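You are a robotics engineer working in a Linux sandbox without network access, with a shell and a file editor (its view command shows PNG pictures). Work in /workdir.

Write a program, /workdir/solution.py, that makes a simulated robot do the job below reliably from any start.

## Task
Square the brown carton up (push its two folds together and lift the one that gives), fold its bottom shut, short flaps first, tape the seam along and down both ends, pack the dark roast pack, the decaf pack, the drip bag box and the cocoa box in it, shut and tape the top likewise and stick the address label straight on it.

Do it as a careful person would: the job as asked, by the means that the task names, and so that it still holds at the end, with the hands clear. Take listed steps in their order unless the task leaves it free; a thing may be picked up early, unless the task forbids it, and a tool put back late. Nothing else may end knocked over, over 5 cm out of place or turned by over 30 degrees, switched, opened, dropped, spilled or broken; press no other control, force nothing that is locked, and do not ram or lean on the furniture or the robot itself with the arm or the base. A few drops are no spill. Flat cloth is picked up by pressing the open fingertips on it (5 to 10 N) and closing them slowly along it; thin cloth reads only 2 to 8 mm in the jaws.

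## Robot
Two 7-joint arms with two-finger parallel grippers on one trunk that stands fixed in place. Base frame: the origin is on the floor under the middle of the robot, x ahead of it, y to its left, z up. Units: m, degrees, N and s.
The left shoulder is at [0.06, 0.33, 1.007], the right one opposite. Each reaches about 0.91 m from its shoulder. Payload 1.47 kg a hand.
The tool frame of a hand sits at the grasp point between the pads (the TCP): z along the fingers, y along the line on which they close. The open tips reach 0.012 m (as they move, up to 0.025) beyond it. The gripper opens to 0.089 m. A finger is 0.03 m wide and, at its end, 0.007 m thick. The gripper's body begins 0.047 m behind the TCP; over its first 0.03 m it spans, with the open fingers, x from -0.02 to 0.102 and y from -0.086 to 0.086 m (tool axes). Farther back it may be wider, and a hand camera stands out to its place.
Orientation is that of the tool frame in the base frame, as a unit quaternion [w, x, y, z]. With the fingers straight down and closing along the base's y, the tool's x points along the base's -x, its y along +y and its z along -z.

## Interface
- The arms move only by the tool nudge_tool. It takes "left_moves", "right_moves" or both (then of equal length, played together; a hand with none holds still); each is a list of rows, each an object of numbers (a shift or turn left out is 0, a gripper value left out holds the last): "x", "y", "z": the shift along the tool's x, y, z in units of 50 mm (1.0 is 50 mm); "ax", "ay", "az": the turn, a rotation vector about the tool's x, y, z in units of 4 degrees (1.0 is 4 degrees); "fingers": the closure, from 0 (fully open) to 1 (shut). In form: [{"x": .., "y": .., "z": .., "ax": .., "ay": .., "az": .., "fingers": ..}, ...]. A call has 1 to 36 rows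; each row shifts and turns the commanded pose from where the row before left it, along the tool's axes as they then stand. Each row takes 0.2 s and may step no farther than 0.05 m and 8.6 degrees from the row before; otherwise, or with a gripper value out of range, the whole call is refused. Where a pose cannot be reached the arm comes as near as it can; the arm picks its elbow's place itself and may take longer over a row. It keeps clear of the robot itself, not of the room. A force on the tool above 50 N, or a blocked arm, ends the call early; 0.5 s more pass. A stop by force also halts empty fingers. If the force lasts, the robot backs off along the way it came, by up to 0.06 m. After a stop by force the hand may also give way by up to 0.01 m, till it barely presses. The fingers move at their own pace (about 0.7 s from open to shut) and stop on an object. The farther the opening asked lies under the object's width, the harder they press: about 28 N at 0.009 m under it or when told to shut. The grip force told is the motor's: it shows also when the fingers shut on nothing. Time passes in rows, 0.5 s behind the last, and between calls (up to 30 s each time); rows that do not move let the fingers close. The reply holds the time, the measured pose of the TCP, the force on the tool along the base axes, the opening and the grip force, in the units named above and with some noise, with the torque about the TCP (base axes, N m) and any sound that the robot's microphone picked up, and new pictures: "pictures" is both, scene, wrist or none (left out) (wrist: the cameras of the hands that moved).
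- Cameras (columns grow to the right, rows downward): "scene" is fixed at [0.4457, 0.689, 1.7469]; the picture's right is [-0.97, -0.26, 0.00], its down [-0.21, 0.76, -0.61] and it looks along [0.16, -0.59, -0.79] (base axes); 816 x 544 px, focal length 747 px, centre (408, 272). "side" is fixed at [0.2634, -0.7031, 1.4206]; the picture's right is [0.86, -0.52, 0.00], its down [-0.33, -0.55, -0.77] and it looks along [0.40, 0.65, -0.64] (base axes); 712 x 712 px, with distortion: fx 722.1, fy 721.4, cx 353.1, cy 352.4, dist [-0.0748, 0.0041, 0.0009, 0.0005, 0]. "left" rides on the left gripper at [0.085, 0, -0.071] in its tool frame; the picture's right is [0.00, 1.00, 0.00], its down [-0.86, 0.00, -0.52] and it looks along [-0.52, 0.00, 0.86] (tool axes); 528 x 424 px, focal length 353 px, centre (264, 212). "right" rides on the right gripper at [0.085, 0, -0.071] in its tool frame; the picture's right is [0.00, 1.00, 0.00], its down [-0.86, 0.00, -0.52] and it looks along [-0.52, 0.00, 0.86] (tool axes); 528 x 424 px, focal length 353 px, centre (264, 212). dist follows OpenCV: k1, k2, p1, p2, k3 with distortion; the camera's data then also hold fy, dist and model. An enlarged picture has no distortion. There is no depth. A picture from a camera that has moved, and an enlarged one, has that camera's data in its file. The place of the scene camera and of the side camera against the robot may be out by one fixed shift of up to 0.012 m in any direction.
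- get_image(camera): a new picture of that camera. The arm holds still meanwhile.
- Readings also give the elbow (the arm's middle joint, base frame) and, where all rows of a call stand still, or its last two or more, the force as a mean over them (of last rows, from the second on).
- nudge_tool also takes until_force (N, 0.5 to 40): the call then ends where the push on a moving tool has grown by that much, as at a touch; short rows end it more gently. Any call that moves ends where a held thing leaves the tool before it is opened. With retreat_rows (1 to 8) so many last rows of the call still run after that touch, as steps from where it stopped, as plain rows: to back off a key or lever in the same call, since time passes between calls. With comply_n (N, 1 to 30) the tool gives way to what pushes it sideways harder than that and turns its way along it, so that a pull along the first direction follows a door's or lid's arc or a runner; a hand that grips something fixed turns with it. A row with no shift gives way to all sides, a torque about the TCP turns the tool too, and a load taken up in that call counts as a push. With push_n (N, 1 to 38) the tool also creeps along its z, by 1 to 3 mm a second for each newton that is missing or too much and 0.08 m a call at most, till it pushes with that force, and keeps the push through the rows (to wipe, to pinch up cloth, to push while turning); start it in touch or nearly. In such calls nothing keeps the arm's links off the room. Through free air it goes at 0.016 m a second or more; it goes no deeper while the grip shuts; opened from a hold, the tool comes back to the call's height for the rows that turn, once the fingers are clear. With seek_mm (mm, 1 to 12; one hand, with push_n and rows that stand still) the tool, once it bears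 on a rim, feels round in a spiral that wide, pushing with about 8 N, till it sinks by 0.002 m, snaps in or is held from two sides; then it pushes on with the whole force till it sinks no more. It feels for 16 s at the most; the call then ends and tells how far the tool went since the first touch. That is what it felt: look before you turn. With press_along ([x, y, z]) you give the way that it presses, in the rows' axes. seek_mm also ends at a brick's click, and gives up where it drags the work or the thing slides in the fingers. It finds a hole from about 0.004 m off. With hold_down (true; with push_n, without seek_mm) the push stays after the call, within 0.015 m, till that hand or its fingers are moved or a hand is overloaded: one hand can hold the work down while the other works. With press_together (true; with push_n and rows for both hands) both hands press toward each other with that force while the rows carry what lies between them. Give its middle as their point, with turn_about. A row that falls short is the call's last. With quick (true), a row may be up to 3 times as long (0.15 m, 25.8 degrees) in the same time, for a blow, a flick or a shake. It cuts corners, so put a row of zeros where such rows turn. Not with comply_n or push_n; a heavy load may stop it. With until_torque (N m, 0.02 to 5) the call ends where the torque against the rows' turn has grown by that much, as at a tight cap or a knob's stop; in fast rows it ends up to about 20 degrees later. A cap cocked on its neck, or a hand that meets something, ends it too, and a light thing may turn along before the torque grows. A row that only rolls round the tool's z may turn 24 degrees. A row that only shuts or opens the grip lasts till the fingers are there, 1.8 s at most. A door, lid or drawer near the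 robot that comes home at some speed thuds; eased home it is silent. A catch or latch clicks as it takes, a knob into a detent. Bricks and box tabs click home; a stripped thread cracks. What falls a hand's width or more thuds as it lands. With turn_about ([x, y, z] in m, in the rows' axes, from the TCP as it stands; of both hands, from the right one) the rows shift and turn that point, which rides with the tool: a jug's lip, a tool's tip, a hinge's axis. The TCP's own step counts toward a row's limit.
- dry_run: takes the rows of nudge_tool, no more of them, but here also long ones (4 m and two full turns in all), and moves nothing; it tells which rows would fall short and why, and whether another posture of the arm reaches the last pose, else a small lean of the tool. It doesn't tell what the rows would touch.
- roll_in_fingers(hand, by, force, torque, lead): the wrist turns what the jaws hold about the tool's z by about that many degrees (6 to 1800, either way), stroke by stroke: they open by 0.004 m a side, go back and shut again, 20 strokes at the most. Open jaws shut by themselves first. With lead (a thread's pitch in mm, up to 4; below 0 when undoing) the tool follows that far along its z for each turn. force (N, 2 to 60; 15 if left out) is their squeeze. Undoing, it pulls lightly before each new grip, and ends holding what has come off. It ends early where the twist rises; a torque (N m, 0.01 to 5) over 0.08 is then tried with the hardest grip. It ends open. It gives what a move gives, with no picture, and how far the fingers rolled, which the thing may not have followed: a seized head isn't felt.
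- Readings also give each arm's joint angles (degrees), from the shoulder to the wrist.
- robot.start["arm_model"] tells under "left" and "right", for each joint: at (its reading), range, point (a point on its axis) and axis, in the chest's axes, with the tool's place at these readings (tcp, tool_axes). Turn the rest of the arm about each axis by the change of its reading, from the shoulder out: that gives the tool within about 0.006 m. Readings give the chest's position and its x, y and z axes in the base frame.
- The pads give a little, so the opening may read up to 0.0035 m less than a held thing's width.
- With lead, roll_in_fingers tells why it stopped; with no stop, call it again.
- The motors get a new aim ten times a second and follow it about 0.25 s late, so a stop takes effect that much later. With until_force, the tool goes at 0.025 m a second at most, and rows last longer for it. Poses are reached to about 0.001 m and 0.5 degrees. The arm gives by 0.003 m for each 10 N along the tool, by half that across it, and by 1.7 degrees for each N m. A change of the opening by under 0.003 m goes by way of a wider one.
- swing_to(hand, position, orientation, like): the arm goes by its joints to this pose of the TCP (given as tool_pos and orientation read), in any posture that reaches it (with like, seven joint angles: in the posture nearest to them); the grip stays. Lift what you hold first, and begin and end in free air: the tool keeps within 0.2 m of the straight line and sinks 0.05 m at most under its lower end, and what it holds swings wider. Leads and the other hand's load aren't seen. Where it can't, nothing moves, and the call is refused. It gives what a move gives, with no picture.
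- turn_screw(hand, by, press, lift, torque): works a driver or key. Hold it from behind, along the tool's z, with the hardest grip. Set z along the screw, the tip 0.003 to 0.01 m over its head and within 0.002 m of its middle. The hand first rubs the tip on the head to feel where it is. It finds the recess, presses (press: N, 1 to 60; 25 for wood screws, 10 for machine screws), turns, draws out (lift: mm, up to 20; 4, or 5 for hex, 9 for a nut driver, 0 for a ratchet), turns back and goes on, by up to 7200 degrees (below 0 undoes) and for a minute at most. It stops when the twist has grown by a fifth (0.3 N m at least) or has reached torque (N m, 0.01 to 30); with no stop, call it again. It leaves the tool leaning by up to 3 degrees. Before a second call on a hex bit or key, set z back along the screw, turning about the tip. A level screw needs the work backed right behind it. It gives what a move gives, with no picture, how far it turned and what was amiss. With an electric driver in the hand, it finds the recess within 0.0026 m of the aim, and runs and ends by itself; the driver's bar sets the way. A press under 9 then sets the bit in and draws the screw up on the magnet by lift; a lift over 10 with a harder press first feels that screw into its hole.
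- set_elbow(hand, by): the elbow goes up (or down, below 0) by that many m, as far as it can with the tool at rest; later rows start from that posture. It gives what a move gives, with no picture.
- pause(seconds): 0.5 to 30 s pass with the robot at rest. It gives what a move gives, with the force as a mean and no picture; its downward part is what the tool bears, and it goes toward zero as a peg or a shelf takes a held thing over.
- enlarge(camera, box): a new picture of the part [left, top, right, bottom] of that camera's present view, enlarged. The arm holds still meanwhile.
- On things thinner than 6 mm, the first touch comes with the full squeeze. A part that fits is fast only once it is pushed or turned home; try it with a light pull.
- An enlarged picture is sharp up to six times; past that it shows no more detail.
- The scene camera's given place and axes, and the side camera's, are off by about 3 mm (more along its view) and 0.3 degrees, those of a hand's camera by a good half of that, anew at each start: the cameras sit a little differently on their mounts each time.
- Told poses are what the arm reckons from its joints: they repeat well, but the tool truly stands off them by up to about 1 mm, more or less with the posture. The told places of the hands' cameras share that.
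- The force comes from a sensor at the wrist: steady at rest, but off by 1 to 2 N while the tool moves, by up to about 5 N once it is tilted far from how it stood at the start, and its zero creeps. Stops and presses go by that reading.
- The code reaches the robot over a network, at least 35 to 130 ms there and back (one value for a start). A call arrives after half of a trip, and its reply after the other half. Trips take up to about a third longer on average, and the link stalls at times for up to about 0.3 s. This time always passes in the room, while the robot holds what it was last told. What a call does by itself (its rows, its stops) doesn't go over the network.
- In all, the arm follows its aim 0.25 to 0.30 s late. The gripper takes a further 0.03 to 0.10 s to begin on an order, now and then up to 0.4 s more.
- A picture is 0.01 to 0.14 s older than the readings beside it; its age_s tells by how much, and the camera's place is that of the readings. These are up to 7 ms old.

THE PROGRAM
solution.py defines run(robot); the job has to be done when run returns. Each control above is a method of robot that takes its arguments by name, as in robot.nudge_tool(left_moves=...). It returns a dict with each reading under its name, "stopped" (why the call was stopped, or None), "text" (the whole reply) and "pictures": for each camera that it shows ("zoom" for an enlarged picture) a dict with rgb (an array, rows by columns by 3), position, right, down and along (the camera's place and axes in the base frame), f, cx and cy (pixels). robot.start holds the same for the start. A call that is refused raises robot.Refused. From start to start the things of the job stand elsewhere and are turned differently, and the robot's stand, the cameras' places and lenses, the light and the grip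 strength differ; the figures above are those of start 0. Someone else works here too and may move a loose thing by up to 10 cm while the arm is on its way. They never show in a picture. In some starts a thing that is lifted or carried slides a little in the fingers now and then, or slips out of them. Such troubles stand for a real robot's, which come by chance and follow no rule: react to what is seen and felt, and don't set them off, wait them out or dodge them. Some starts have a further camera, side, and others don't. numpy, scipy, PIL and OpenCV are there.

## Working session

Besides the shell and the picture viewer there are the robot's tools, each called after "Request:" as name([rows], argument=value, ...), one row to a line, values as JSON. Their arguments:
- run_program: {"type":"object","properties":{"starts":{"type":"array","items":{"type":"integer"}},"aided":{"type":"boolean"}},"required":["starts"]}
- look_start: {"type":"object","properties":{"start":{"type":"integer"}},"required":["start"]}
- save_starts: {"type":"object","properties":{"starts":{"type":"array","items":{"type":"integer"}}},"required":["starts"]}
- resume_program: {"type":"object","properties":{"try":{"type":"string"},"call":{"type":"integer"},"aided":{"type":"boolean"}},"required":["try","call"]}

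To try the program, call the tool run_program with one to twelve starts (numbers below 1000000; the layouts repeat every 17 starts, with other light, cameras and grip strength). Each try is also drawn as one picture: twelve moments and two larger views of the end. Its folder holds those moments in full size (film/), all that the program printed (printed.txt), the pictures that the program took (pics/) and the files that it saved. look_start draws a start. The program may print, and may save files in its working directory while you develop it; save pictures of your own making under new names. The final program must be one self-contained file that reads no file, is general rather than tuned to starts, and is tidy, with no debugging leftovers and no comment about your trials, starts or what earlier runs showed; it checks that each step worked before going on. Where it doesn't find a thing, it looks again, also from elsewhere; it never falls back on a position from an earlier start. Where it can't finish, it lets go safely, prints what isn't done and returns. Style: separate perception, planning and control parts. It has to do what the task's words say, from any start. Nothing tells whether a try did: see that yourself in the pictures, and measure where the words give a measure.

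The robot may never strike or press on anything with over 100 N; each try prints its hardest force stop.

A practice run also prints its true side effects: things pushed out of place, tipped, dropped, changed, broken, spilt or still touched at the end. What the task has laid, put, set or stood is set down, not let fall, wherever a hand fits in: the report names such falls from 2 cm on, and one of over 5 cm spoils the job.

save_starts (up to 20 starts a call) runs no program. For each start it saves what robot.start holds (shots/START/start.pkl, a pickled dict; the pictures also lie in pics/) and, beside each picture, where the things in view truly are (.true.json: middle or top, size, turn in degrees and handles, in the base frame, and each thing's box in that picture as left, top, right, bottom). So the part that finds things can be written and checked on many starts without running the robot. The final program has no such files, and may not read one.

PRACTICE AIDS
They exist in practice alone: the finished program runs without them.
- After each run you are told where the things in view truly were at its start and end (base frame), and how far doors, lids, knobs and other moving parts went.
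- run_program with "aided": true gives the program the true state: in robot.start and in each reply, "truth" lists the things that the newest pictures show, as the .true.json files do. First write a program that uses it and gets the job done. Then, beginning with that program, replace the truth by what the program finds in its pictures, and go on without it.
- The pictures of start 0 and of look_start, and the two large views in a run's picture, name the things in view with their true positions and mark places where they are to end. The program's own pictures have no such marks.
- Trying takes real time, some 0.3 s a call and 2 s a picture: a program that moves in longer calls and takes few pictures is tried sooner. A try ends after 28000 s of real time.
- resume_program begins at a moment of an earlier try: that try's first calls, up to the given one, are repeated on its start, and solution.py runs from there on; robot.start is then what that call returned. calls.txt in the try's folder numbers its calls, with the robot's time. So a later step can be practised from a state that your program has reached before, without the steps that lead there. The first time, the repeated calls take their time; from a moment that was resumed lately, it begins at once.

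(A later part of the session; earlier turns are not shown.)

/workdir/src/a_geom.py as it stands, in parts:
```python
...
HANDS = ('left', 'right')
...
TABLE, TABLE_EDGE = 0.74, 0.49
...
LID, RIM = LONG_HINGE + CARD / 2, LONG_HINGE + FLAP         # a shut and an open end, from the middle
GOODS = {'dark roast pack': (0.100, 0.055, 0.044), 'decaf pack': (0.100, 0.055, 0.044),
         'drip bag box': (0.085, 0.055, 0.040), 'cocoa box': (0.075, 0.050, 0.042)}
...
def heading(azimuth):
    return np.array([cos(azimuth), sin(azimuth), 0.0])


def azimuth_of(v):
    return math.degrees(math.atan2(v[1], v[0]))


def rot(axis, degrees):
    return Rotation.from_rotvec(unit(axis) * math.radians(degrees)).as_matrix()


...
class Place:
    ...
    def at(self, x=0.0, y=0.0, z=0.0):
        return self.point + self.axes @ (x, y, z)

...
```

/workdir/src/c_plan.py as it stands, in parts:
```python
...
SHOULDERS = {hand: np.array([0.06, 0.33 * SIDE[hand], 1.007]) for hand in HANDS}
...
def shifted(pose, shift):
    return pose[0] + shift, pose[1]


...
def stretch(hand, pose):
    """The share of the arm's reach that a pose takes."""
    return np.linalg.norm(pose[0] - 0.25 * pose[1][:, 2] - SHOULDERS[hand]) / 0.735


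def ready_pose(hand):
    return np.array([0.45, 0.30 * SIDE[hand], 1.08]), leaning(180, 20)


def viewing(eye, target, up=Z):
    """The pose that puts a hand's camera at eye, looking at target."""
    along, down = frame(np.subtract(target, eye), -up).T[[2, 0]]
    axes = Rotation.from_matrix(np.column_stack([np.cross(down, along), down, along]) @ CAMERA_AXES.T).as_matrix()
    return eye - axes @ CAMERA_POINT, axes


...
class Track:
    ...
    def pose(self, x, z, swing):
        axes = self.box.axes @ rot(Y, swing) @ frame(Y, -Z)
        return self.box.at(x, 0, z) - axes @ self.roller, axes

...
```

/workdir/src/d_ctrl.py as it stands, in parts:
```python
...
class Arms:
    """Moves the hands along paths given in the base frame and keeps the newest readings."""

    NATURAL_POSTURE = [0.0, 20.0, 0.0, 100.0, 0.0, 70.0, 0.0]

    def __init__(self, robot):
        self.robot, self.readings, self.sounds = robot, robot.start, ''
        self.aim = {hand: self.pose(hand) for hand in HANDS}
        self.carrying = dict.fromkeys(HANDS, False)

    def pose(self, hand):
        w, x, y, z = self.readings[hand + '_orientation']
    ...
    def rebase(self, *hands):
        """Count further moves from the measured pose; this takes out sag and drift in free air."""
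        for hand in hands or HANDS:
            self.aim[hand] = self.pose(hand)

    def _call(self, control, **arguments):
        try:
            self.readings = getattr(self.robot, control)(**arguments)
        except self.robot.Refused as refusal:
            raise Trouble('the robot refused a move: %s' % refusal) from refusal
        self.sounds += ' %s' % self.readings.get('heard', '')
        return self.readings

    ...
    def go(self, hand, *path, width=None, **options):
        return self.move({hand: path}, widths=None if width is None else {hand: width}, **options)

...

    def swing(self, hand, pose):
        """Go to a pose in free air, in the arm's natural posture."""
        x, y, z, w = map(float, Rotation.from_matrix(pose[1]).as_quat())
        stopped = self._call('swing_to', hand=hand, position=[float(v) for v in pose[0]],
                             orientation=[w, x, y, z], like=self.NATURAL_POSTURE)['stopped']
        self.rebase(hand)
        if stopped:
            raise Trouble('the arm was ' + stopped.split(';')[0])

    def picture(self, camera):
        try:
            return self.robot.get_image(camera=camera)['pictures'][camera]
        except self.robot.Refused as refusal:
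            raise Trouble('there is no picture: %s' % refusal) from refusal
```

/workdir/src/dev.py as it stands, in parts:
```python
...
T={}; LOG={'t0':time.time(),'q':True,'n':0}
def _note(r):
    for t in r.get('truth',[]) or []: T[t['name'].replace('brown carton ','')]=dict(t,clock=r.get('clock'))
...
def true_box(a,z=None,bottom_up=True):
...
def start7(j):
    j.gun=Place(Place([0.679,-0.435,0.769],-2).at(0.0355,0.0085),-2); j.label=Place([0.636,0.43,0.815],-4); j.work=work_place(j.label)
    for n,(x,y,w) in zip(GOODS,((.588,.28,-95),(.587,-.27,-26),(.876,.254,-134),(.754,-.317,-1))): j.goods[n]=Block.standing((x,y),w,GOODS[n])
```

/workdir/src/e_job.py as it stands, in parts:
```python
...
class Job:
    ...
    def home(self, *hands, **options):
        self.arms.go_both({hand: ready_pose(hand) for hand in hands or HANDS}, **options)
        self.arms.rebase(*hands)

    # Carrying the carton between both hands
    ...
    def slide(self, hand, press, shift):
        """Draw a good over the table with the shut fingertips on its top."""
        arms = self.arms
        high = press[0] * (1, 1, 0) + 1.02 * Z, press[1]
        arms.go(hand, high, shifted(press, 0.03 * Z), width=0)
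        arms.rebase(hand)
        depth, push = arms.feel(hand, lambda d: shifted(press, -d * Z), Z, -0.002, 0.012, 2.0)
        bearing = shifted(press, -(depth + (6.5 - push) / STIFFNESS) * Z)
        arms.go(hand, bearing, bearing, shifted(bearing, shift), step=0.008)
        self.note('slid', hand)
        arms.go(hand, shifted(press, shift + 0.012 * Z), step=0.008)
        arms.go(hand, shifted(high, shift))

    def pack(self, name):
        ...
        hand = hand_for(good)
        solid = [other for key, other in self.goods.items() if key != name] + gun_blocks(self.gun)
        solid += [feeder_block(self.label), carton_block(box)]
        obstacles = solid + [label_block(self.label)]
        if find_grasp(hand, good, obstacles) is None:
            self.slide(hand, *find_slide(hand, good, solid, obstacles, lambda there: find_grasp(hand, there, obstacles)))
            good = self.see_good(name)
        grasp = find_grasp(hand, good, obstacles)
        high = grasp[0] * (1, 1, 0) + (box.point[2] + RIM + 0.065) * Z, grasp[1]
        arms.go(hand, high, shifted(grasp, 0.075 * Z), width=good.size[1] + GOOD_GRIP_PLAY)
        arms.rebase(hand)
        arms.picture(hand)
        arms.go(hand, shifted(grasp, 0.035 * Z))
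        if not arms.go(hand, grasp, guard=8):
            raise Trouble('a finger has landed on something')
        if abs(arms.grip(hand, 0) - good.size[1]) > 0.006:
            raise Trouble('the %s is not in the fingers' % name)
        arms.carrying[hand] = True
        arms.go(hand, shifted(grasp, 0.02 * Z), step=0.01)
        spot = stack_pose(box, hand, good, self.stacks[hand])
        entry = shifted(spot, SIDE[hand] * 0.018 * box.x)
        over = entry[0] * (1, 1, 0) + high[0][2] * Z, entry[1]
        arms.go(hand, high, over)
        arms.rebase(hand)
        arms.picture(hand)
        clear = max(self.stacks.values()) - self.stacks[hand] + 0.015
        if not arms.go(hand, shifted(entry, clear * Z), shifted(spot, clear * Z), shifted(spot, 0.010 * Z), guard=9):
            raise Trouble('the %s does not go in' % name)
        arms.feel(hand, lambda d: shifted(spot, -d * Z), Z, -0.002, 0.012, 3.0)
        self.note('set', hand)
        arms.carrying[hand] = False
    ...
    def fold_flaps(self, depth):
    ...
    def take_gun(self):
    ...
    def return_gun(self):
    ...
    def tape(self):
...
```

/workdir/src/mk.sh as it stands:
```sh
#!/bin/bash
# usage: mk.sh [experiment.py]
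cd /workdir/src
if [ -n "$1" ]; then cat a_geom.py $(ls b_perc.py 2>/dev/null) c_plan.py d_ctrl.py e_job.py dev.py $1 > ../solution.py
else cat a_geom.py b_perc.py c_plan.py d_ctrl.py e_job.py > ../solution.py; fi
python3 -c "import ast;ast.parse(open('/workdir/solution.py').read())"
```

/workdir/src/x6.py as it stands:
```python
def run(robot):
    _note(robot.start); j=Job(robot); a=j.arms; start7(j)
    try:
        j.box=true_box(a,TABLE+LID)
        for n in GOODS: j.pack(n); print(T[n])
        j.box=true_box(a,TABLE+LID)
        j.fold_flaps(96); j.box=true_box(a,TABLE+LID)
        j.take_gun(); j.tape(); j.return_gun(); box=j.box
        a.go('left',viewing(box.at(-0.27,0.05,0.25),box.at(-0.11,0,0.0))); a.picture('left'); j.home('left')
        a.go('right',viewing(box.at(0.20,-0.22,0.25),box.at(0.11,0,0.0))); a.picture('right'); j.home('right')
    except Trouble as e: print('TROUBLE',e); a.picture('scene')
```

```bash
cd /workdir/src; python3 - <<'E'
import re
p=open('c_plan.py').read()
p=p.replace('''def ready_pose(hand):''','''def raised(hand, pose, height):
    """The pose moved up to a height, and leant toward the shoulder as far as the reach needs."""
    point = pose[0] * (1, 1, 0) + height * Z
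    axis = heading(azimuth_of(SHOULDERS[hand] - point) + 90)
    poses = [(point, rot(axis, tilt) @ pose[1]) for tilt in range(0, 45, 3)]
    return next((pose for pose in poses if stretch(hand, pose) < 0.955), poses[-1])


def ready_pose(hand):''')
open('c_plan.py','w').write(p)
p=open('d_ctrl.py').read()
p=p.replace("NATURAL_POSTURE = [0.0, 20.0, 0.0, 100.0, 0.0, 70.0, 0.0]","READY_POSTURE = [0.0, -33.0, 0.0, 135.0, 0.0, 58.0, 0.0]")
a=p.index("    def swing(self"); b=p.index("    def picture(self")
p=p[:a]+'''    def unwind(self, hand):
        """At the ready pose, take out what the arm's posture has drifted by."""
        if np.abs(np.subtract(self.readings[hand + '_joint angles'], self.READY_POSTURE)).max() > 30:
            point, axes = ready_pose(hand)
            x, y, z, w = map(float, Rotation.from_matrix(axes).as_quat())
            self._call('swing_to', hand=hand, position=point.tolist(), orientation=[w, x, y, z], like=self.READY_POSTURE)
        self.rebase(hand)

'''+p[b:]
open('d_ctrl.py','w').write(p)
p=open('e_job.py').read()
p=p.replace("        self.arms.rebase(*hands)\n","        for hand in hands or HANDS:\n            self.arms.unwind(hand)\n")
p=p.replace("high = press[0] * (1, 1, 0) + 1.02 * Z, press[1]\n        arms.go(hand, high, shifted(press, 0.03 * Z), width=0)","arms.go(hand, raised(hand, press, 1.02), shifted(press, 0.03 * Z), width=0)")
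p=p.replace("arms.go(hand, shifted(high, shift))","arms.go(hand, raised(hand, shifted(press, shift), 1.02))")
p=p.replace("high = grasp[0] * (1, 1, 0) + (box.point[2] + RIM + 0.065) * Z, grasp[1]","high = raised(hand, grasp, box.point[2] + RIM + 0.065)")
p=p.replace("arms.go(hand, high, over)","arms.go(hand, shifted(grasp, 0.075 * Z), high, over)")
open('e_job.py','w').write(p)
E
cat > x7.py <<'E'
def run(robot):
    _note(robot.start); j=Job(robot); a=j.arms; start7(j)
    try:
        j.home()
        j.box=true_box(a,TABLE+LID)
        for n in list(GOODS)[:2]: del j.goods[n]
        j.stacks=dict.fromkeys(HANDS,0.044)
        for n in list(GOODS)[2:]: j.pack(n); print(T[n])
        j.box=true_box(a,TABLE+LID)
        j.fold_flaps(96); j.box=true_box(a,TABLE+LID)
        j.take_gun(); j.tape(); j.return_gun(); box=j.box
        a.go('left',viewing(box.at(-0.27,0.05,0.25),box.at(-0.11,0,0.0))); a.picture('left'); j.home('left')
        a.go('right',viewing(box.at(0.20,-0.22,0.25),box.at(0.11,0,0.0))); a.picture('right'); j.home('right')
    except Trouble as e: print('TROUBLE',e); a.picture('scene')
E
./mk.sh x7.py
```

```text
(no output)
```

Request:
resume_program(try="047_start7", call=176, aided=true)

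```text
start 7: the program ran to its end; ended at 463 s after 53 calls; force stops 0; side effects: parcel cocoa is still touched; picture: runs/048_start7/film.png
truly, at the start (base frame, m): brown carton middle [0.655, 0.1, 0.742], turned -90.0 degrees; dark roast pack middle [0.588, 0.28, 0.762], turned -95.0 degrees; brown carton inside top [0.605, 0.099, 0.838], turned -90.0 degrees; decaf pack middle [0.587, -0.27, 0.762], turned -26.0 degrees; drip bag box middle [0.876, 0.254, 0.76], turned -134.0 degrees; cocoa box middle [0.754, -0.317, 0.761], turned -1.0 degrees; address label middle [0.636, 0.43, 0.815], turned -94.0 degrees; brown carton back bottom flap middle [0.551, -0.091, 0.752], turned to 0.0 degrees (shut 90.0, open 0.0); brown carton right bottom flap middle [0.555, -0.106, 0.745], turned to -0.0 degrees (shut 90.0, open 0.0); brown carton back wall middle [0.655, -0.09, 0.752], turned to 178.0 degrees (shut 90.0, open 0.0); brown carton right wall middle [0.655, -0.106, 0.745], turned to 2.0 degrees (shut 90.0, open 0.0); brown carton front bottom flap middle [0.551, 0.099, 0.742], turned to 0.0 degrees (shut 90.0, open 0.0); brown carton left bottom flap middle [0.555, 0.114, 0.749], turned to 0.0 degrees (shut 90.0, open 0.0); brown carton left wall middle [0.654, 0.115, 0.749], turned to 2.0 degrees (shut 90.0, open 0.0); brown carton back top flap middle [0.759, -0.09, 0.752], turned to 0.0 degrees (shut 90.0, open 0.0); brown carton right top flap middle [0.755, -0.105, 0.745], turned to -0.0 degrees (shut 90.0, open 0.0)
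truly, at the end (base frame, m): brown carton middle [0.687, 0.037, 0.797], turned -42.0 degrees; dark roast pack middle [0.58, 0.002, 0.769], turned -42.0 degrees; brown carton inside top [0.622, -0.035, 0.748], turned -42.0 degrees; decaf pack middle [0.602, -0.257, 0.762], turned -8.0 degrees; drip bag box middle [0.591, -0.005, 0.811], turned -42.0 degrees; cocoa box middle [0.658, -0.066, 0.802], turned 138.0 degrees; address label middle [0.636, 0.43, 0.815], turned -94.0 degrees; brown carton right wall middle [0.708, -0.111, 0.797], turned to 88.3 degrees (shut 90.0, open 0.0); brown carton right bottom flap middle [0.671, -0.08, 0.745], turned to 89.8 degrees (shut 90.0, open 0.0); brown carton back bottom flap middle [0.594, -0.075, 0.742], turned to 90.0 degrees (shut 90.0, open 0.0); brown carton front bottom flap middle [0.655, 0.001, 0.742], turned to 90.0 degrees (shut 90.0, open 0.0); brown carton back wall middle [0.562, -0.111, 0.797], turned to 91.7 degrees (shut 90.0, open 0.0); brown carton right top flap middle [0.708, -0.111, 0.897], turned to 0.1 degrees (shut 90.0, open 0.0); brown carton left bottom flap middle [0.578, 0.007, 0.745], turned to 89.8 degrees (shut 90.0, open 0.0); brown carton back top flap middle [0.563, -0.11, 0.901], turned to 1.5 degrees (shut 90.0, open 0.0); brown carton front top flap middle [0.686, 0.036, 0.901], turned to 1.4 degrees (shut 90.0, open 0.0)
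truly, parts that move: brown carton back bottom flap turns from 90 (shut) to 0 (open) degrees: 0 at the start, 0 to 90 on the way, 90 at the end; brown carton right bottom flap turns from 90 (shut) to 0 (open) degrees: -0 at the start, -0 to 89.8 on the way, 89.8 at the end; brown carton back wall turns from 90 (shut) to 0 (open) degrees: 178 at the start, 91.7 to 178 on the way, 91.7 at the end; brown carton right wall turns from 90 (shut) to 0 (open) degrees: 2 at the start, 2 to 88.3 on the way, 88.3 at the end; brown carton front bottom flap turns from 90 (shut) to 0 (open) degrees: 0 at the start, 0 to 90.1 on the way, 90 at the end; brown carton left bottom flap turns from 90 (shut) to 0 (open) degrees: 0 at the start, 0 to 89.8 on the way, 89.8 at the end; brown carton left wall turns from 90 (shut) to 0 (open) degrees: 2 at the start, 2 to 88.3 on the way, 88.3 at the end; brown carton back top flap turns from 90 (shut) to 0 (open) degrees: 0 at the start, -0.8 to 2.1 on the way, 1.5 at the end
413.5/198 l[607 -22 1014] F[-0.3 0.0 -0.1] w67 q[9 48 51 52 -36 93 5] 
26 pic left C[687 37 797] y-42 t90 kb=90 fb=90 lb=90 rb=90 rw=88
27 t416.4/202 l[447 299 1080] F[-0.6 0.4 -0.1] w68 q[-40 -42 33 134 28 64 -18] 
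28 t418.0/204 l[450 299 1080] F[-0.4 0.0 0.2] w68 q[1 -33 3 135 1 58 4] 
{'name': 'drip bag box', 'centre': [0.591, -0.005, 0.811], 'size': [0.085, 0.055, 0.04], 'yaw': -42.0, 'tilt': 0, 'foot_top_z': [0.791, 0.831], 'clock': 418.0}
29 t420.0/206 r[657 -319 1012] F[0.4 0.4 -0.6] w67 q[-13 2 14 124 -1 16 0] 
30 pic right C[687 37 797] y-42 t90 kb=90 fb=90 lb=90 rb=90 rw=88
      good cocoa box [0.754, -0.317, 0.761] -1.0 None
31 t423.3/211 r[753 -317 837] F[0.4 0.4 0.2] w0 q[-4 56 10 55 -9 70 4] 
32 t425.9/214 r[754 -316 808] F[0.4 0.2 0.3] w0 q[-4 57 10 58 -9 65 4] 
33 t426.7/216 r[754 -316 807] F[0.4 0.7 2.7] w0 q[-4 57 10 58 -9 65 4] 
34 t428.5/219 r[755 -288 806] F[0.3 0.2 6.9] w0 q[-2 57 10 57 -9 66 6] 
      # slid dev [1.1 -1.1 -4.4] [-0.0 0.5 0.0] tq [0.02 -0.17 -0.02] el [0.34 -0.33 1.12]
35 t429.7/221 r[754 -288 817] F[0.3 0.2 -0.2] w0 q[-2 56 10 57 -9 67 6] 
36 t432.3/224 r[753 -288 1019] F[0.2 0.5 0.0] w0 q[-4 38 14 60 -9 71 7] 
37 t434.5/226 r[657 -318 1012] F[0.6 0.3 -0.5] w0 q[-14 2 15 124 -1 15 1] 
38 pic right C[687 37 797] y-42 t90 kb=90 fb=90 lb=90 rb=90 rw=88
      good cocoa box [0.754, -0.289, 0.761] -1.0 None
39 t437.8/230 r[758 -289 849] F[0.3 0.4 0.1] w66 q[-2 56 11 52 -10 72 8] 
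40 pic right C[687 37 797] y-42 t90 kb=90 fb=90 lb=90 rb=90 rw=88
41 t438.8/233 r[757 -289 809] F[0.1 0.5 0.1] w66 q[-2 59 11 54 -10 68 9] 
42 t441.0/235 r[757 -288 774] F[0.2 0.4 0.3] w66 q[-2 61 10 55 -10 64 9] 
43 t442.7/238 r[757 -289 774] F[0.4 0.3 0.1] w50 q[-2 61 10 55 -10 64 9] 
44 t444.5/240 r[757 -288 793] F[0.2 0.2 -0.9] w50 q[-2 60 11 55 -10 66 9] 
45 t450.2/250 r[642 -52 1013] F[0.2 0.4 -1.2] w50 q[6 43 38 54 -24 90 -102] 
46 pic right C[687 37 797] y-42 t90 kb=90 fb=90 lb=90 rb=90 rw=88
47 t458.7/262 r[655 -64 835] F[0.3 0.4 -0.9] w50 q[0 49 36 75 -29 65 -99] 
48 t459.9/264 r[656 -64 826] F[0.3 0.6 -0.9] w50 q[0 50 36 75 -30 64 -98] 
49 t460.7/266 r[656 -64 824] F[0.1 0.4 -0.8] w50 q[0 50 36 75 -30 64 -98] 
50 t461.5/267 r[656 -64 821] F[0.4 0.5 -0.7] w50 q[0 50 36 76 -30 63 -98] 
51 t462.3/268 r[655 -64 818] F[0.2 0.2 -1.1] w50 q[1 51 35 76 -30 63 -98] 
52 t463.1/269 r[656 -64 815] F[0.5 0.2 -1.0] w50 q[1 51 35 76 -30 63 -98] 
TROUBLE the right hand has met nothing
53 pic scene C[687 37 797] y-42 t90 kb=90 fb=90 lb=90 rb=90 rw=88
```

```bash
cd /workdir; tail -55 runs/047_start7/calls.txt | cut -c1-130; head -12 runs/048_start7/printed.txt | cut -c1-200
```

```text
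135 289.7 s nudge_tool
136 289.8 s get_image
137 292.8 s nudge_tool
138 292.8 s get_image
139 295.8 s nudge_tool
140 295.9 s get_image
141 297.1 s nudge_tool
142 297.2 s get_image
143 302.0 s nudge_tool
144 302.0 s get_image
145 303.8 s nudge_tool
146 305.8 s nudge_tool
147 307.4 s nudge_tool
148 308.4 s nudge_tool
149 311.8 s nudge_tool
150 311.8 s get_image
151 322.0 s nudge_tool
152 323.0 s nudge_tool
153 323.8 s nudge_tool
154 324.6 s nudge_tool
155 326.0 s nudge_tool
156 329.0 s nudge_tool
157 329.0 s get_image
158 332.4 s nudge_tool
159 333.6 s nudge_tool
160 333.7 s get_image
161 336.5 s nudge_tool
162 336.6 s get_image
163 337.5 s nudge_tool
164 339.5 s nudge_tool
165 341.1 s nudge_tool
166 342.1 s nudge_tool
167 348.1 s nudge_tool
168 348.1 s get_image
169 358.4 s nudge_tool
170 359.5 s nudge_tool
171 360.3 s nudge_tool
172 361.1 s nudge_tool
173 362.1 s nudge_tool
174 364.9 s nudge_tool
175 365.0 s get_image
176 369.2 s nudge_tool
177 372.1 s nudge_tool
178 372.1 s get_image
179 375.1 s nudge_tool
180 376.9 s nudge_tool
181 377.8 s nudge_tool
182 378.6 s nudge_tool
183 382.4 s nudge_tool
184 383.6 s nudge_tool
185 385.1 s nudge_tool
186 387.1 s nudge_tool
187 387.2 s get_image
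188 391.0 s nudge_tool
189 391.1 s get_image
1 t364.4/116 l[450 300 1080] F[-0.1 0.1 0.0] w68 q[12 -33 -6 135 -7 58 10] | r[450 -300 1080] F[0.4 0.3 -0.1] w67 q[-10 -34 12 135 8 59 -2] 
       C[687 37 797] y-42 t90 kb=90 rw=88
2 pic scene C[687 37 797] y-42 t90 kb=90 rw=88
      true box [ 0.6245 -0.037   0.797 ] -42.0 [('back wall', [0.562, -0.111, 0.797], 91.7), ('left wall', [0.541, 0.038, 0.797], 88.3), ('right wall', [0.708, -0.111, 0.797], 88.3)]
3 t366.6/120 l[689 272 1010] F[-0.7 0.3 -0.3] w68 q[10 9 -6 129 -6 -14 6] 
       C[687 37 797] y-42 t90 kb=90 fb=90 lb=90 rw=88
4 pic left C[687 37 797] y-42 t90 kb=90 fb=90 lb=90 rw=88
      good drip bag box [0.876, 0.254, 0.76] -134.0 None
5 t369.7/125 l[860 255 838] F[-0.5 0.4 -0.6] w0 q[2 56 4 71 -7 16 5] 
6 t371.5/127 l[861 256 812] F[0.0 0.3 0.2] w0 q[3 59 3 70 -8 13 5] 
       C[687 37 797] y-42 t90 kb=90 fb=90 lb=90 rb=90 rw=88
7 t372.3/128 l[861 256 809] F[-0.6 0.3 0.5] w0 q[3 59 3 70 -8 13 5] 
```

```bash
cd /workdir/src; ./mk.sh x6.py
```

```text
(no output)
```

Request:
resume_program(try="046_start7", call=139, aided=true)

```text
start 7: the program ran to its end; ended at 608 s after 155 calls; force stops 0; side effects: parcel front top is still touched; parcel gun is still touched; picture: runs/049_start7/film.png
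truly, at the start (base frame, m): brown carton middle [0.655, 0.1, 0.742], turned -90.0 degrees; dark roast pack middle [0.588, 0.28, 0.762], turned -95.0 degrees; brown carton inside top [0.605, 0.099, 0.838], turned -90.0 degrees; decaf pack middle [0.587, -0.27, 0.762], turned -26.0 degrees; drip bag box middle [0.876, 0.254, 0.76], turned -134.0 degrees; cocoa box middle [0.754, -0.317, 0.761], turned -1.0 degrees; address label middle [0.636, 0.43, 0.815], turned -94.0 degrees; brown carton back bottom flap middle [0.551, -0.091, 0.752], turned to 0.0 degrees (shut 90.0, open 0.0); brown carton right bottom flap middle [0.555, -0.106, 0.745], turned to -0.0 degrees (shut 90.0, open 0.0); brown carton back wall middle [0.655, -0.09, 0.752], turned to 178.0 degrees (shut 90.0, open 0.0); brown carton right wall middle [0.655, -0.106, 0.745], turned to 2.0 degrees (shut 90.0, open 0.0); brown carton front bottom flap middle [0.551, 0.099, 0.742], turned to 0.0 degrees (shut 90.0, open 0.0); brown carton left bottom flap middle [0.555, 0.114, 0.749], turned to 0.0 degrees (shut 90.0, open 0.0); brown carton left wall middle [0.654, 0.115, 0.749], turned to 2.0 degrees (shut 90.0, open 0.0); brown carton back top flap middle [0.759, -0.09, 0.752], turned to 0.0 degrees (shut 90.0, open 0.0); brown carton right top flap middle [0.755, -0.105, 0.745], turned to -0.0 degrees (shut 90.0, open 0.0)
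truly, at the end (base frame, m): brown carton middle [0.678, 0.034, 0.797], turned -42.0 degrees; dark roast pack middle [0.574, -0.003, 0.769], turned -42.0 degrees; brown carton inside top [0.614, -0.039, 0.748], turned -42.0 degrees; decaf pack middle [0.659, -0.077, 0.769], turned 138.0 degrees; drip bag box middle [0.58, -0.007, 0.811], turned -42.0 degrees; cocoa box middle [0.648, -0.069, 0.812], turned 138.0 degrees; address label middle [0.636, 0.43, 0.815], turned -94.0 degrees; brown carton front top flap middle [0.646, -0.002, 0.853], turned to 90.2 degrees (shut 90.0, open 0.0); red tape gun middle [0.491, 0.073, 1.001], turned -42.0 degrees; brown carton left top flap middle [0.569, 0.003, 0.849], turned to 90.0 degrees (shut 90.0, open 0.0); brown carton left wall middle [0.532, 0.034, 0.797], turned to 88.3 degrees (shut 90.0, open 0.0); brown carton right top flap middle [0.662, -0.084, 0.849], turned to 90.0 degrees (shut 90.0, open 0.0); brown carton back top flap middle [0.585, -0.078, 0.853], turned to 90.2 degrees (shut 90.0, open 0.0); brown carton front bottom flap middle [0.646, -0.002, 0.742], turned to 90.0 degrees (shut 90.0, open 0.0); brown carton left bottom flap middle [0.569, 0.003, 0.745], turned to 89.8 degrees (shut 90.0, open 0.0); brown carton right bottom flap middle [0.662, -0.084, 0.745], turned to 89.8 degrees (shut 90.0, open 0.0)
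truly, parts that move: brown carton back bottom flap turns from 90 (shut) to 0 (open) degrees: 0 at the start, 0 to 90 on the way, 90 at the end; brown carton right bottom flap turns from 90 (shut) to 0 (open) degrees: -0 at the start, -0 to 89.8 on the way, 89.8 at the end; brown carton back wall turns from 90 (shut) to 0 (open) degrees: 178 at the start, 91.7 to 178 on the way, 91.7 at the end; brown carton right wall turns from 90 (shut) to 0 (open) degrees: 2 at the start, 2 to 88.3 on the way, 88.3 at the end; brown carton front bottom flap turns from 90 (shut) to 0 (open) degrees: 0 at the start, 0 to 90.1 on the way, 90 at the end; brown carton left bottom flap turns from 90 (shut) to 0 (open) degrees: 0 at the start, 0 to 89.8 on the way, 89.8 at the end; brown carton left wall turns from 90 (shut) to 0 (open) degrees: 2 at the start, 2 to 88.3 on the way, 88.3 at the end; brown carton back top flap turns from 90 (shut) to 0 (open) degrees: 0 at the start, -0.8 to 90.2 on the way, 90.2 at the end
[0.34 -0.25 1.06]
141 t586.6/536 r[840 -252 862] F[6.1 -3.6 -4.7] w22 q[23 74 -49 77 152 86 118] !! snap, rip
      # push 5.6 drag 0.2 depth 4.9 dev [-2.6 -1.2 -1.7] [0.2 -0.4 -0.8] tq [-0.15 0.01 -0.58] el [0.34 -0.25 1.06]
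142 t587.8/539 r[840 -252 884] F[4.8 -3.5 -4.9] w22 q[24 72 -51 78 152 87 120] !! rip
      # push 4.6 drag 0.4 depth 5.7 dev [-2.3 -0.9 -2.0] [0.2 -0.2 -0.8] tq [-0.17 0.07 -0.54] el [0.34 -0.25 1.07]
143 t589.0/542 r[840 -252 910] F[5.6 -4.1 -5.0] w22 q[26 69 -53 80 151 87 122] !! rip
      # push 5.6 drag 0.5 depth 5.6 dev [-3.4 -0.7 -1.9] [0.3 -0.3 -0.9] tq [-0.17 0.10 -0.66] el [0.33 -0.24 1.08]
144 t591.6/549 r[743 -162 1049] F[1.1 -0.3 -4.6] w22 q[60 54 -76 110 149 87 78] 
145 t593.6/554 r[698 -121 1057] F[1.4 -0.8 -2.1] w22 q[74 52 -82 119 150 84 67] !! rip
      # push 2.4 drag 0.5 depth 8.0 dev [-1.9 -0.7 -0.1] [0.1 -0.1 0.3] tq [-0.21 -0.04 0.15] el [0.17 -0.12 1.18]
146 t594.4/556 r[692 -116 1057] F[1.9 -1.0 2.7] w22 q[76 51 -83 120 151 84 67] !! rip
      # push 7.2 drag 1.0 depth 8.7 dev [-4.8 -0.6 0.2] [-0.1 -0.2 0.4] tq [-0.20 -0.05 0.21] el [0.17 -0.12 1.19]
147 t595.7/559 l[572 -1 882] F[0.1 0.1 0.8] w66 q[27 19 6 118 8 19 -16] !! stopped in row 4 (left hand): the held thing left the tool; the commanded pose is now the measured one
148 t596.7/561 l[572 -1 904] F[-0.3 0.5 -0.5] w66 q[27 17 5 116 7 23 -16] 
149 t599.1/566 l[641 51 881] F[-0.8 0.0 0.0] w0 q[3 34 14 95 48 51 -18] 
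150 t600.3/569 l[642 51 875] F[-5.9 4.4 15.7] w0 q[3 35 14 95 49 50 -19] 
       C[678 34 797] y-42 t90 kb=90 kt=90 fb=90 ft=90 lb=90 lt=90 rb=90 rt=90 rw=88
151 t602.1/574 r[652 -81 1057] F[2.3 -1.3 6.6] w22 q[88 49 -87 127 152 80 64] !! rip
      # push 11.1 drag 1.5 depth 6.0 dev [-5.7 -1.7 -0.5] [0.1 -0.4 -0.2] tq [-0.19 -0.09 0.23] el [0.12 -0.11 1.20]
152 t604.1/579 r[602 -36 1057] F[1.7 -0.9 2.7] w22 q[103 49 -92 134 156 73 63] !! rip, rip
      # push 7.2 drag 0.8 depth 6.7 dev [-2.9 -0.2 -0.6] [0.3 -0.2 -0.1] tq [-0.16 -0.07 0.18] el [0.06 -0.10 1.20]
153 t605.9/584 r[561 2 1056] F[1.8 -0.9 4.1] w22 q[115 50 -95 137 160 67 62] !! rip
      # push 8.6 drag 0.9 depth 6.2 dev [-3.0 -0.5 0.1] [0.1 -0.3 0.0] tq [-0.21 -0.07 0.28] el [0.01 -0.11 1.20]
154 t608.1/589 r[454 98 1029] F[1.2 -0.4 -4.4] w22 q[137 71 -93 139 175 50 37] !! row 8 (row 8: joint 5 at its end (1 is at the shoulder); short by 0.022 m and 6.0 degrees)
TROUBLE a pose is out of reach
155 pic scene C[678 34 797] y-42 t90 kb=90 kt=90 fb=90 ft=90 lb=90 lt=90 rb=90 rt=90 rw=88
```

```bash
cd /workdir; grep -v '^      C' runs/049_start7/printed.txt | cut -c1-190 | sed -n '95,175p'
```

```text
77 pic right C[677 33 797] y-42 t90 kb=90 fb=90 lb=90 rb=90 rw=88
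78 t448.1/259 r[756 -291 811] F[0.1 0.3 0.0] w66 q[3 58 1 55 -1 67 4] 
79 t450.9/263 r[756 -292 774] F[0.1 0.4 0.3] w66 q[3 60 1 57 -1 63 4] 
80 t452.6/266 r[756 -292 774] F[0.1 0.3 0.0] w50 q[3 60 1 57 -1 63 5] 
81 t453.6/268 r[756 -292 795] F[0.2 0.2 -1.3] w50 q[3 59 1 56 -1 65 5] 
82 t459.2/279 r[632 -57 1013] F[0.5 0.1 -0.9] w50 q[10 37 27 60 -16 86 -104] 
83 pic right C[677 33 797] y-42 t90 kb=90 fb=90 lb=90 rb=90 rw=88
84 t467.8/295 r[644 -68 836] F[0.1 0.6 -0.8] w50 q[7 44 24 79 -19 61 -104] 
85 t468.8/296 r[645 -68 828] F[0.2 0.4 -0.8] w50 q[7 44 24 80 -19 60 -103] 
86 t469.6/298 r[645 -68 826] F[-0.2 0.3 1.0] w50 q[7 44 24 80 -20 60 -103] 
87 t470.4/300 r[645 -68 826] F[-0.2 -0.5 4.3] w50 q[7 44 24 80 -20 59 -103] 
      # set dev [0.3 0.6 -4.0] [-0.1 -0.3 -0.2] tq [0.09 0.01 -0.03] el [0.29 -0.28 1.18]
88 t471.8/303 r[645 -68 826] F[0.1 0.3 0.1] w62 q[7 44 24 80 -20 60 -103] 
89 t474.4/306 r[630 -55 1014] F[0.3 0.2 -0.5] w62 q[10 36 27 62 -16 85 -105] 
90 pic right C[677 33 797] y-42 t90 kb=90 fb=90 lb=90 rb=90 rw=88
91 t478.7/311 r[449 -300 1080] F[0.6 0.1 -0.4] w62 q[-18 -35 18 135 13 59 -6] 
{'name': 'cocoa box', 'centre': [0.647, -0.069, 0.812], 'size': [0.075, 0.05, 0.042], 'yaw': 138.0, 'tilt': 0, 'foot_top_z': [0.791, 0.833], 'clock': 478.7}
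92 pic scene C[677 33 797] y-42 t90 kb=90 fb=90 lb=90 rb=90 rw=88
      true box [ 0.6145 -0.041   0.797 ] -42.0 [('back wall', [0.552, -0.115, 0.797], 91.7), ('left wall', [0.531, 0.034, 0.797], 88.3), ('right wall', [0.698, -0.115, 0.797], 88.3)]
93 t480.5/315 r[471 -126 1008] F[0.3 -0.1 0.0] w0 q[-19 -21 39 132 29 50 46] 
94 t482.3/317 r[530 32 996] F[0.7 -0.2 0.1] w0 q[-12 15 53 107 -12 45 87] 
95 t483.2/319 r[529 31 974] F[0.3 -0.2 0.1] w0 q[-14 16 54 110 -15 41 89] 
96 t484.4/321 r[529 31 968] F[-2.4 -3.0 9.2] w0 q[-13 17 54 111 -16 40 89] 
97 t489.0/329 r[602 -24 868] F[1.8 -0.9 2.9] w0 q[-2 38 40 91 -26 55 87] 
       C[677 33 797] y-42 t90 kb=90 fb=90 lb=90 lt=95 rb=90 rw=88
98 t491.0/333 r[580 -12 990] F[0.4 -0.2 -0.3] w0 q[-11 22 48 97 -16 54 83] 
       C[677 33 797] y-42 t90 kb=90 fb=90 lb=90 lt=48 rb=90 rw=88
99 t493.2/336 r[695 -117 997] F[0.3 0.1 0.0] w0 q[-19 33 46 83 -17 55 68] 
100 t494.2/337 r[696 -118 974] F[0.6 -0.7 0.0] w0 q[-18 34 45 85 -17 52 68] 
101 t495.4/339 r[697 -118 969] F[-0.1 -1.1 6.6] w0 q[-18 34 45 86 -18 51 68] 
102 t500.1/348 r[632 -52 868] F[-0.7 2.0 2.9] w0 q[-3 40 38 87 -26 57 82] 
       C[677 33 797] y-42 t90 kb=90 fb=90 lb=90 lt=48 rb=90 rt=95 rw=88
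103 t502.8/353 r[649 -73 992] F[0.2 0.2 0.2] w0 q[-13 30 45 86 -18 59 75] 
       C[677 33 797] y-42 t90 kb=90 fb=90 lb=90 lt=48 rb=90 rt=47 rw=88
104 t504.7/355 r[475 -200 1005] F[0.1 -0.3 0.0] w0 q[-29 -33 33 148 73 48 -1] 
105 t508.3/360 l[634 -16 985] F[-0.6 0.4 -0.4] w89 q[17 30 18 79 -7 59 83] 
106 t510.9/365 l[637 -18 862] F[0.1 0.0 6.1] w91 q[23 48 14 65 -11 68 84] 
       C[677 33 797] y-42 t90 kb=90 fb=90 lb=90 lt=90 rb=90 rt=88 rw=88
107 t512.9/370 r[530 -139 945] F[0.4 -0.2 0.2] w0 q[-28 -9 47 139 82 26 -8] 
       C[677 33 797] y-42 t90 kb=90 fb=90 lb=90 lt=90 rb=90 rt=89 rw=88
108 t515.2/376 r[558 -109 940] F[-3.4 -3.9 0.8] w0 q[-27 2 51 133 76 16 -3] 
       C[678 34 797] y-42 t90 kb=90 kt=22 fb=90 lb=90 lt=90 rb=90 rt=89 rw=88
109 t518.0/383 r[580 -84 875] F[0.4 -0.4 12.4] w0 q[-29 27 62 123 93 -4 -32] 
       C[678 34 797] y-42 t90 kb=90 kt=90 fb=90 lb=90 lt=90 rb=90 rt=90 rw=88
110 t520.4/388 l[634 -16 990] F[-0.2 0.0 0.3] w89 q[18 30 16 78 -6 59 82] 
111 t522.8/393 l[702 118 1003] F[-0.3 0.4 -0.2] w0 q[-20 42 39 72 21 66 2] 
112 t524.0/396 l[672 86 943] F[-0.2 0.0 -0.2] w0 q[-20 40 40 86 24 54 -2] 
113 t526.4/403 l[646 58 942] F[4.2 4.3 -1.3] w0 q[-20 36 42 94 27 49 -2] 
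       C[677 34 798] y-42 t90 kb=90 kt=90 fb=90 ft=21 lb=90 lt=90 rb=90 rt=90 rw=88
114 t529.1/410 l[618 22 875] F[-5.4 0.3 12.6] w0 q[-18 40 44 101 28 38 -6] 
       C[677 34 797] y-42 t90 kb=90 kt=90 fb=90 ft=90 lb=90 lt=90 rb=90 rt=90 rw=88
115 t531.7/416  
116 t534.7/423 l[686 101 972] F[-0.4 0.2 -0.4] w0 q[-20 40 40 80 23 60 0] | r[516 -154 970] F[0.5 -0.3 0.0] w0 q[-32 -19 46 142 80 35 -4] 
       C[677 34 797] y-42 t90 kb=90 kt=53 fb=90 ft=49 lb=90 lt=89 rb=90 rt=89 rw=88
117 t537.3/427 l[450 299 1080] F[-0.4 0.0 -0.1] w0 q[-34 -39 30 134 23 62 -15] | r[452 -302 1081] F[0.1 0.0 -0.2] w0 q[-41 -41 34 133 28 64 -18] 
118 t539.5/431 l[450 300 1080] F[0.0 0.1 0.2] w0 q[1 -33 4 135 1 58 4] 
119 t541.1/434 r[450 -300 1080] F[0.5 0.0 -0.2] w0 q[1 -33 3 135 0 58 4] 
120 pic scene C[677 34 797] y-42 t90 kb=90 kt=53 fb=90 ft=49 lb=90 lt=89 rb=90 rt=89 rw=88
      true box [ 0.615 -0.04   0.797] -42.0 [('back wall', [0.553, -0.114, 0.797], 91.7), ('left wall', [0.531, 0.034, 0.797], 88.3), ('right wall', [0.699, -0.115, 0.797], 88.3)]
121 t544.6/440 r[634 -450 837] F[0.3 0.3 -0.2] w55 q[-6 30 -6 98 4 52 -13] 
122 t546.2/442 r[633 -452 775] F[0.2 0.1 -0.1] w55 q[-7 36 -6 100 5 44 -13] 
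123 t548.2/447 r[633 -451 774] F[-0.1 0.2 1.5] w22 q[-7 36 -6 99 5 45 -13] 
124 t551.1/454 r[584 -450 974] F[0.5 0.0 -3.9] w22 q[-6 13 -8 100 2 68 -12] 
125 t555.3/466 r[440 -270 1198] F[1.1 -0.6 -3.8] w22 q[-17 -7 -13 121 75 116 62] 
126 t559.1/475 l[430 -61 1070] F[-0.3 0.5 0.0] w0 q[40 -2 -16 135 107 72 -46] 
127 t561.7/480 r[440 -120 1199] F[0.9 -2.8 -3.0] w22 q[-7 -16 0 131 87 96 66] 
128 t562.7/483 r[440 -170 1200] F[0.9 -0.3 -3.7] w22 q[-10 -14 -5 129 83 103 65] 
129 t565.9/490 l[450 300 1120] F[-0.3 0.2 -0.5] w66 q[16 -33 -16 128 9 65 -43] | r[673 -98 1160] F[1.1 -0.4 -4.5] w22 q[1 4 11 112 121 43 49] 
130 t568.3/496 r[674 -100 1160] F[1.1 -0.5 -4.6] w22 q[3 4 10 112 121 43 -23] 
131 t571.0/502 r[673 -99 1161] F[1.0 -0.4 -4.5] w22 q[1 4 11 112 121 43 49] 
132 t572.8/507 r[829 -239 1068] F[0.9 -0.4 -4.2] w22 q[-8 38 5 80 107 56 90] 
133 t575.1/512 r[829 -238 1069] F[1.3 -0.3 -4.3] w22 q[41 84 -92 87 174 94 128] 
134 t577.1/516 r[857 -266 858] F[1.0 -0.5 -4.4] w22 q[19 78 -50 69 153 85 122] 
135 t579.8/520 l[571 -2 948] F[-0.4 0.2 -0.2] w66 q[28 13 4 114 6 30 -15] 
136 t582.0/525 l[574 -3 876] F[-5.3 1.4 14.9] w69 q[27 20 6 118 8 17 -17] 
       C[677 34 797] y-42 t90 kb=90 kt=90 fb=90 ft=90 lb=90 lt=90 rb=90 rt=90 rw=88
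137 t583.4/528 r[845 -254 859] F[1.3 -0.2 -4.4] w22 q[22 75 -49 74 152 86 120] 
138 t584.2/530 r[844 -252 859] F[1.3 -0.6 -4.5] w22 q[22 75 -49 74 152 86 120] 
139 t585.0/532 r[842 -251 859] F[1.5 -0.7 -4.4] w22 q[23 74 -49 75 152 86 119] 
140 t585.8/534 r[840 -251 860] F[5.2 -3.2 -4.3] w22 q[23 74 -49 76 152 86 118] !! rip
      # early 5.1 dev [-2.4 -0.1 -1.3] [0.1 -0.2 -0.6] tq [-0.14 0.07 -0.45] el [0.34 -0.25 1.06]
```

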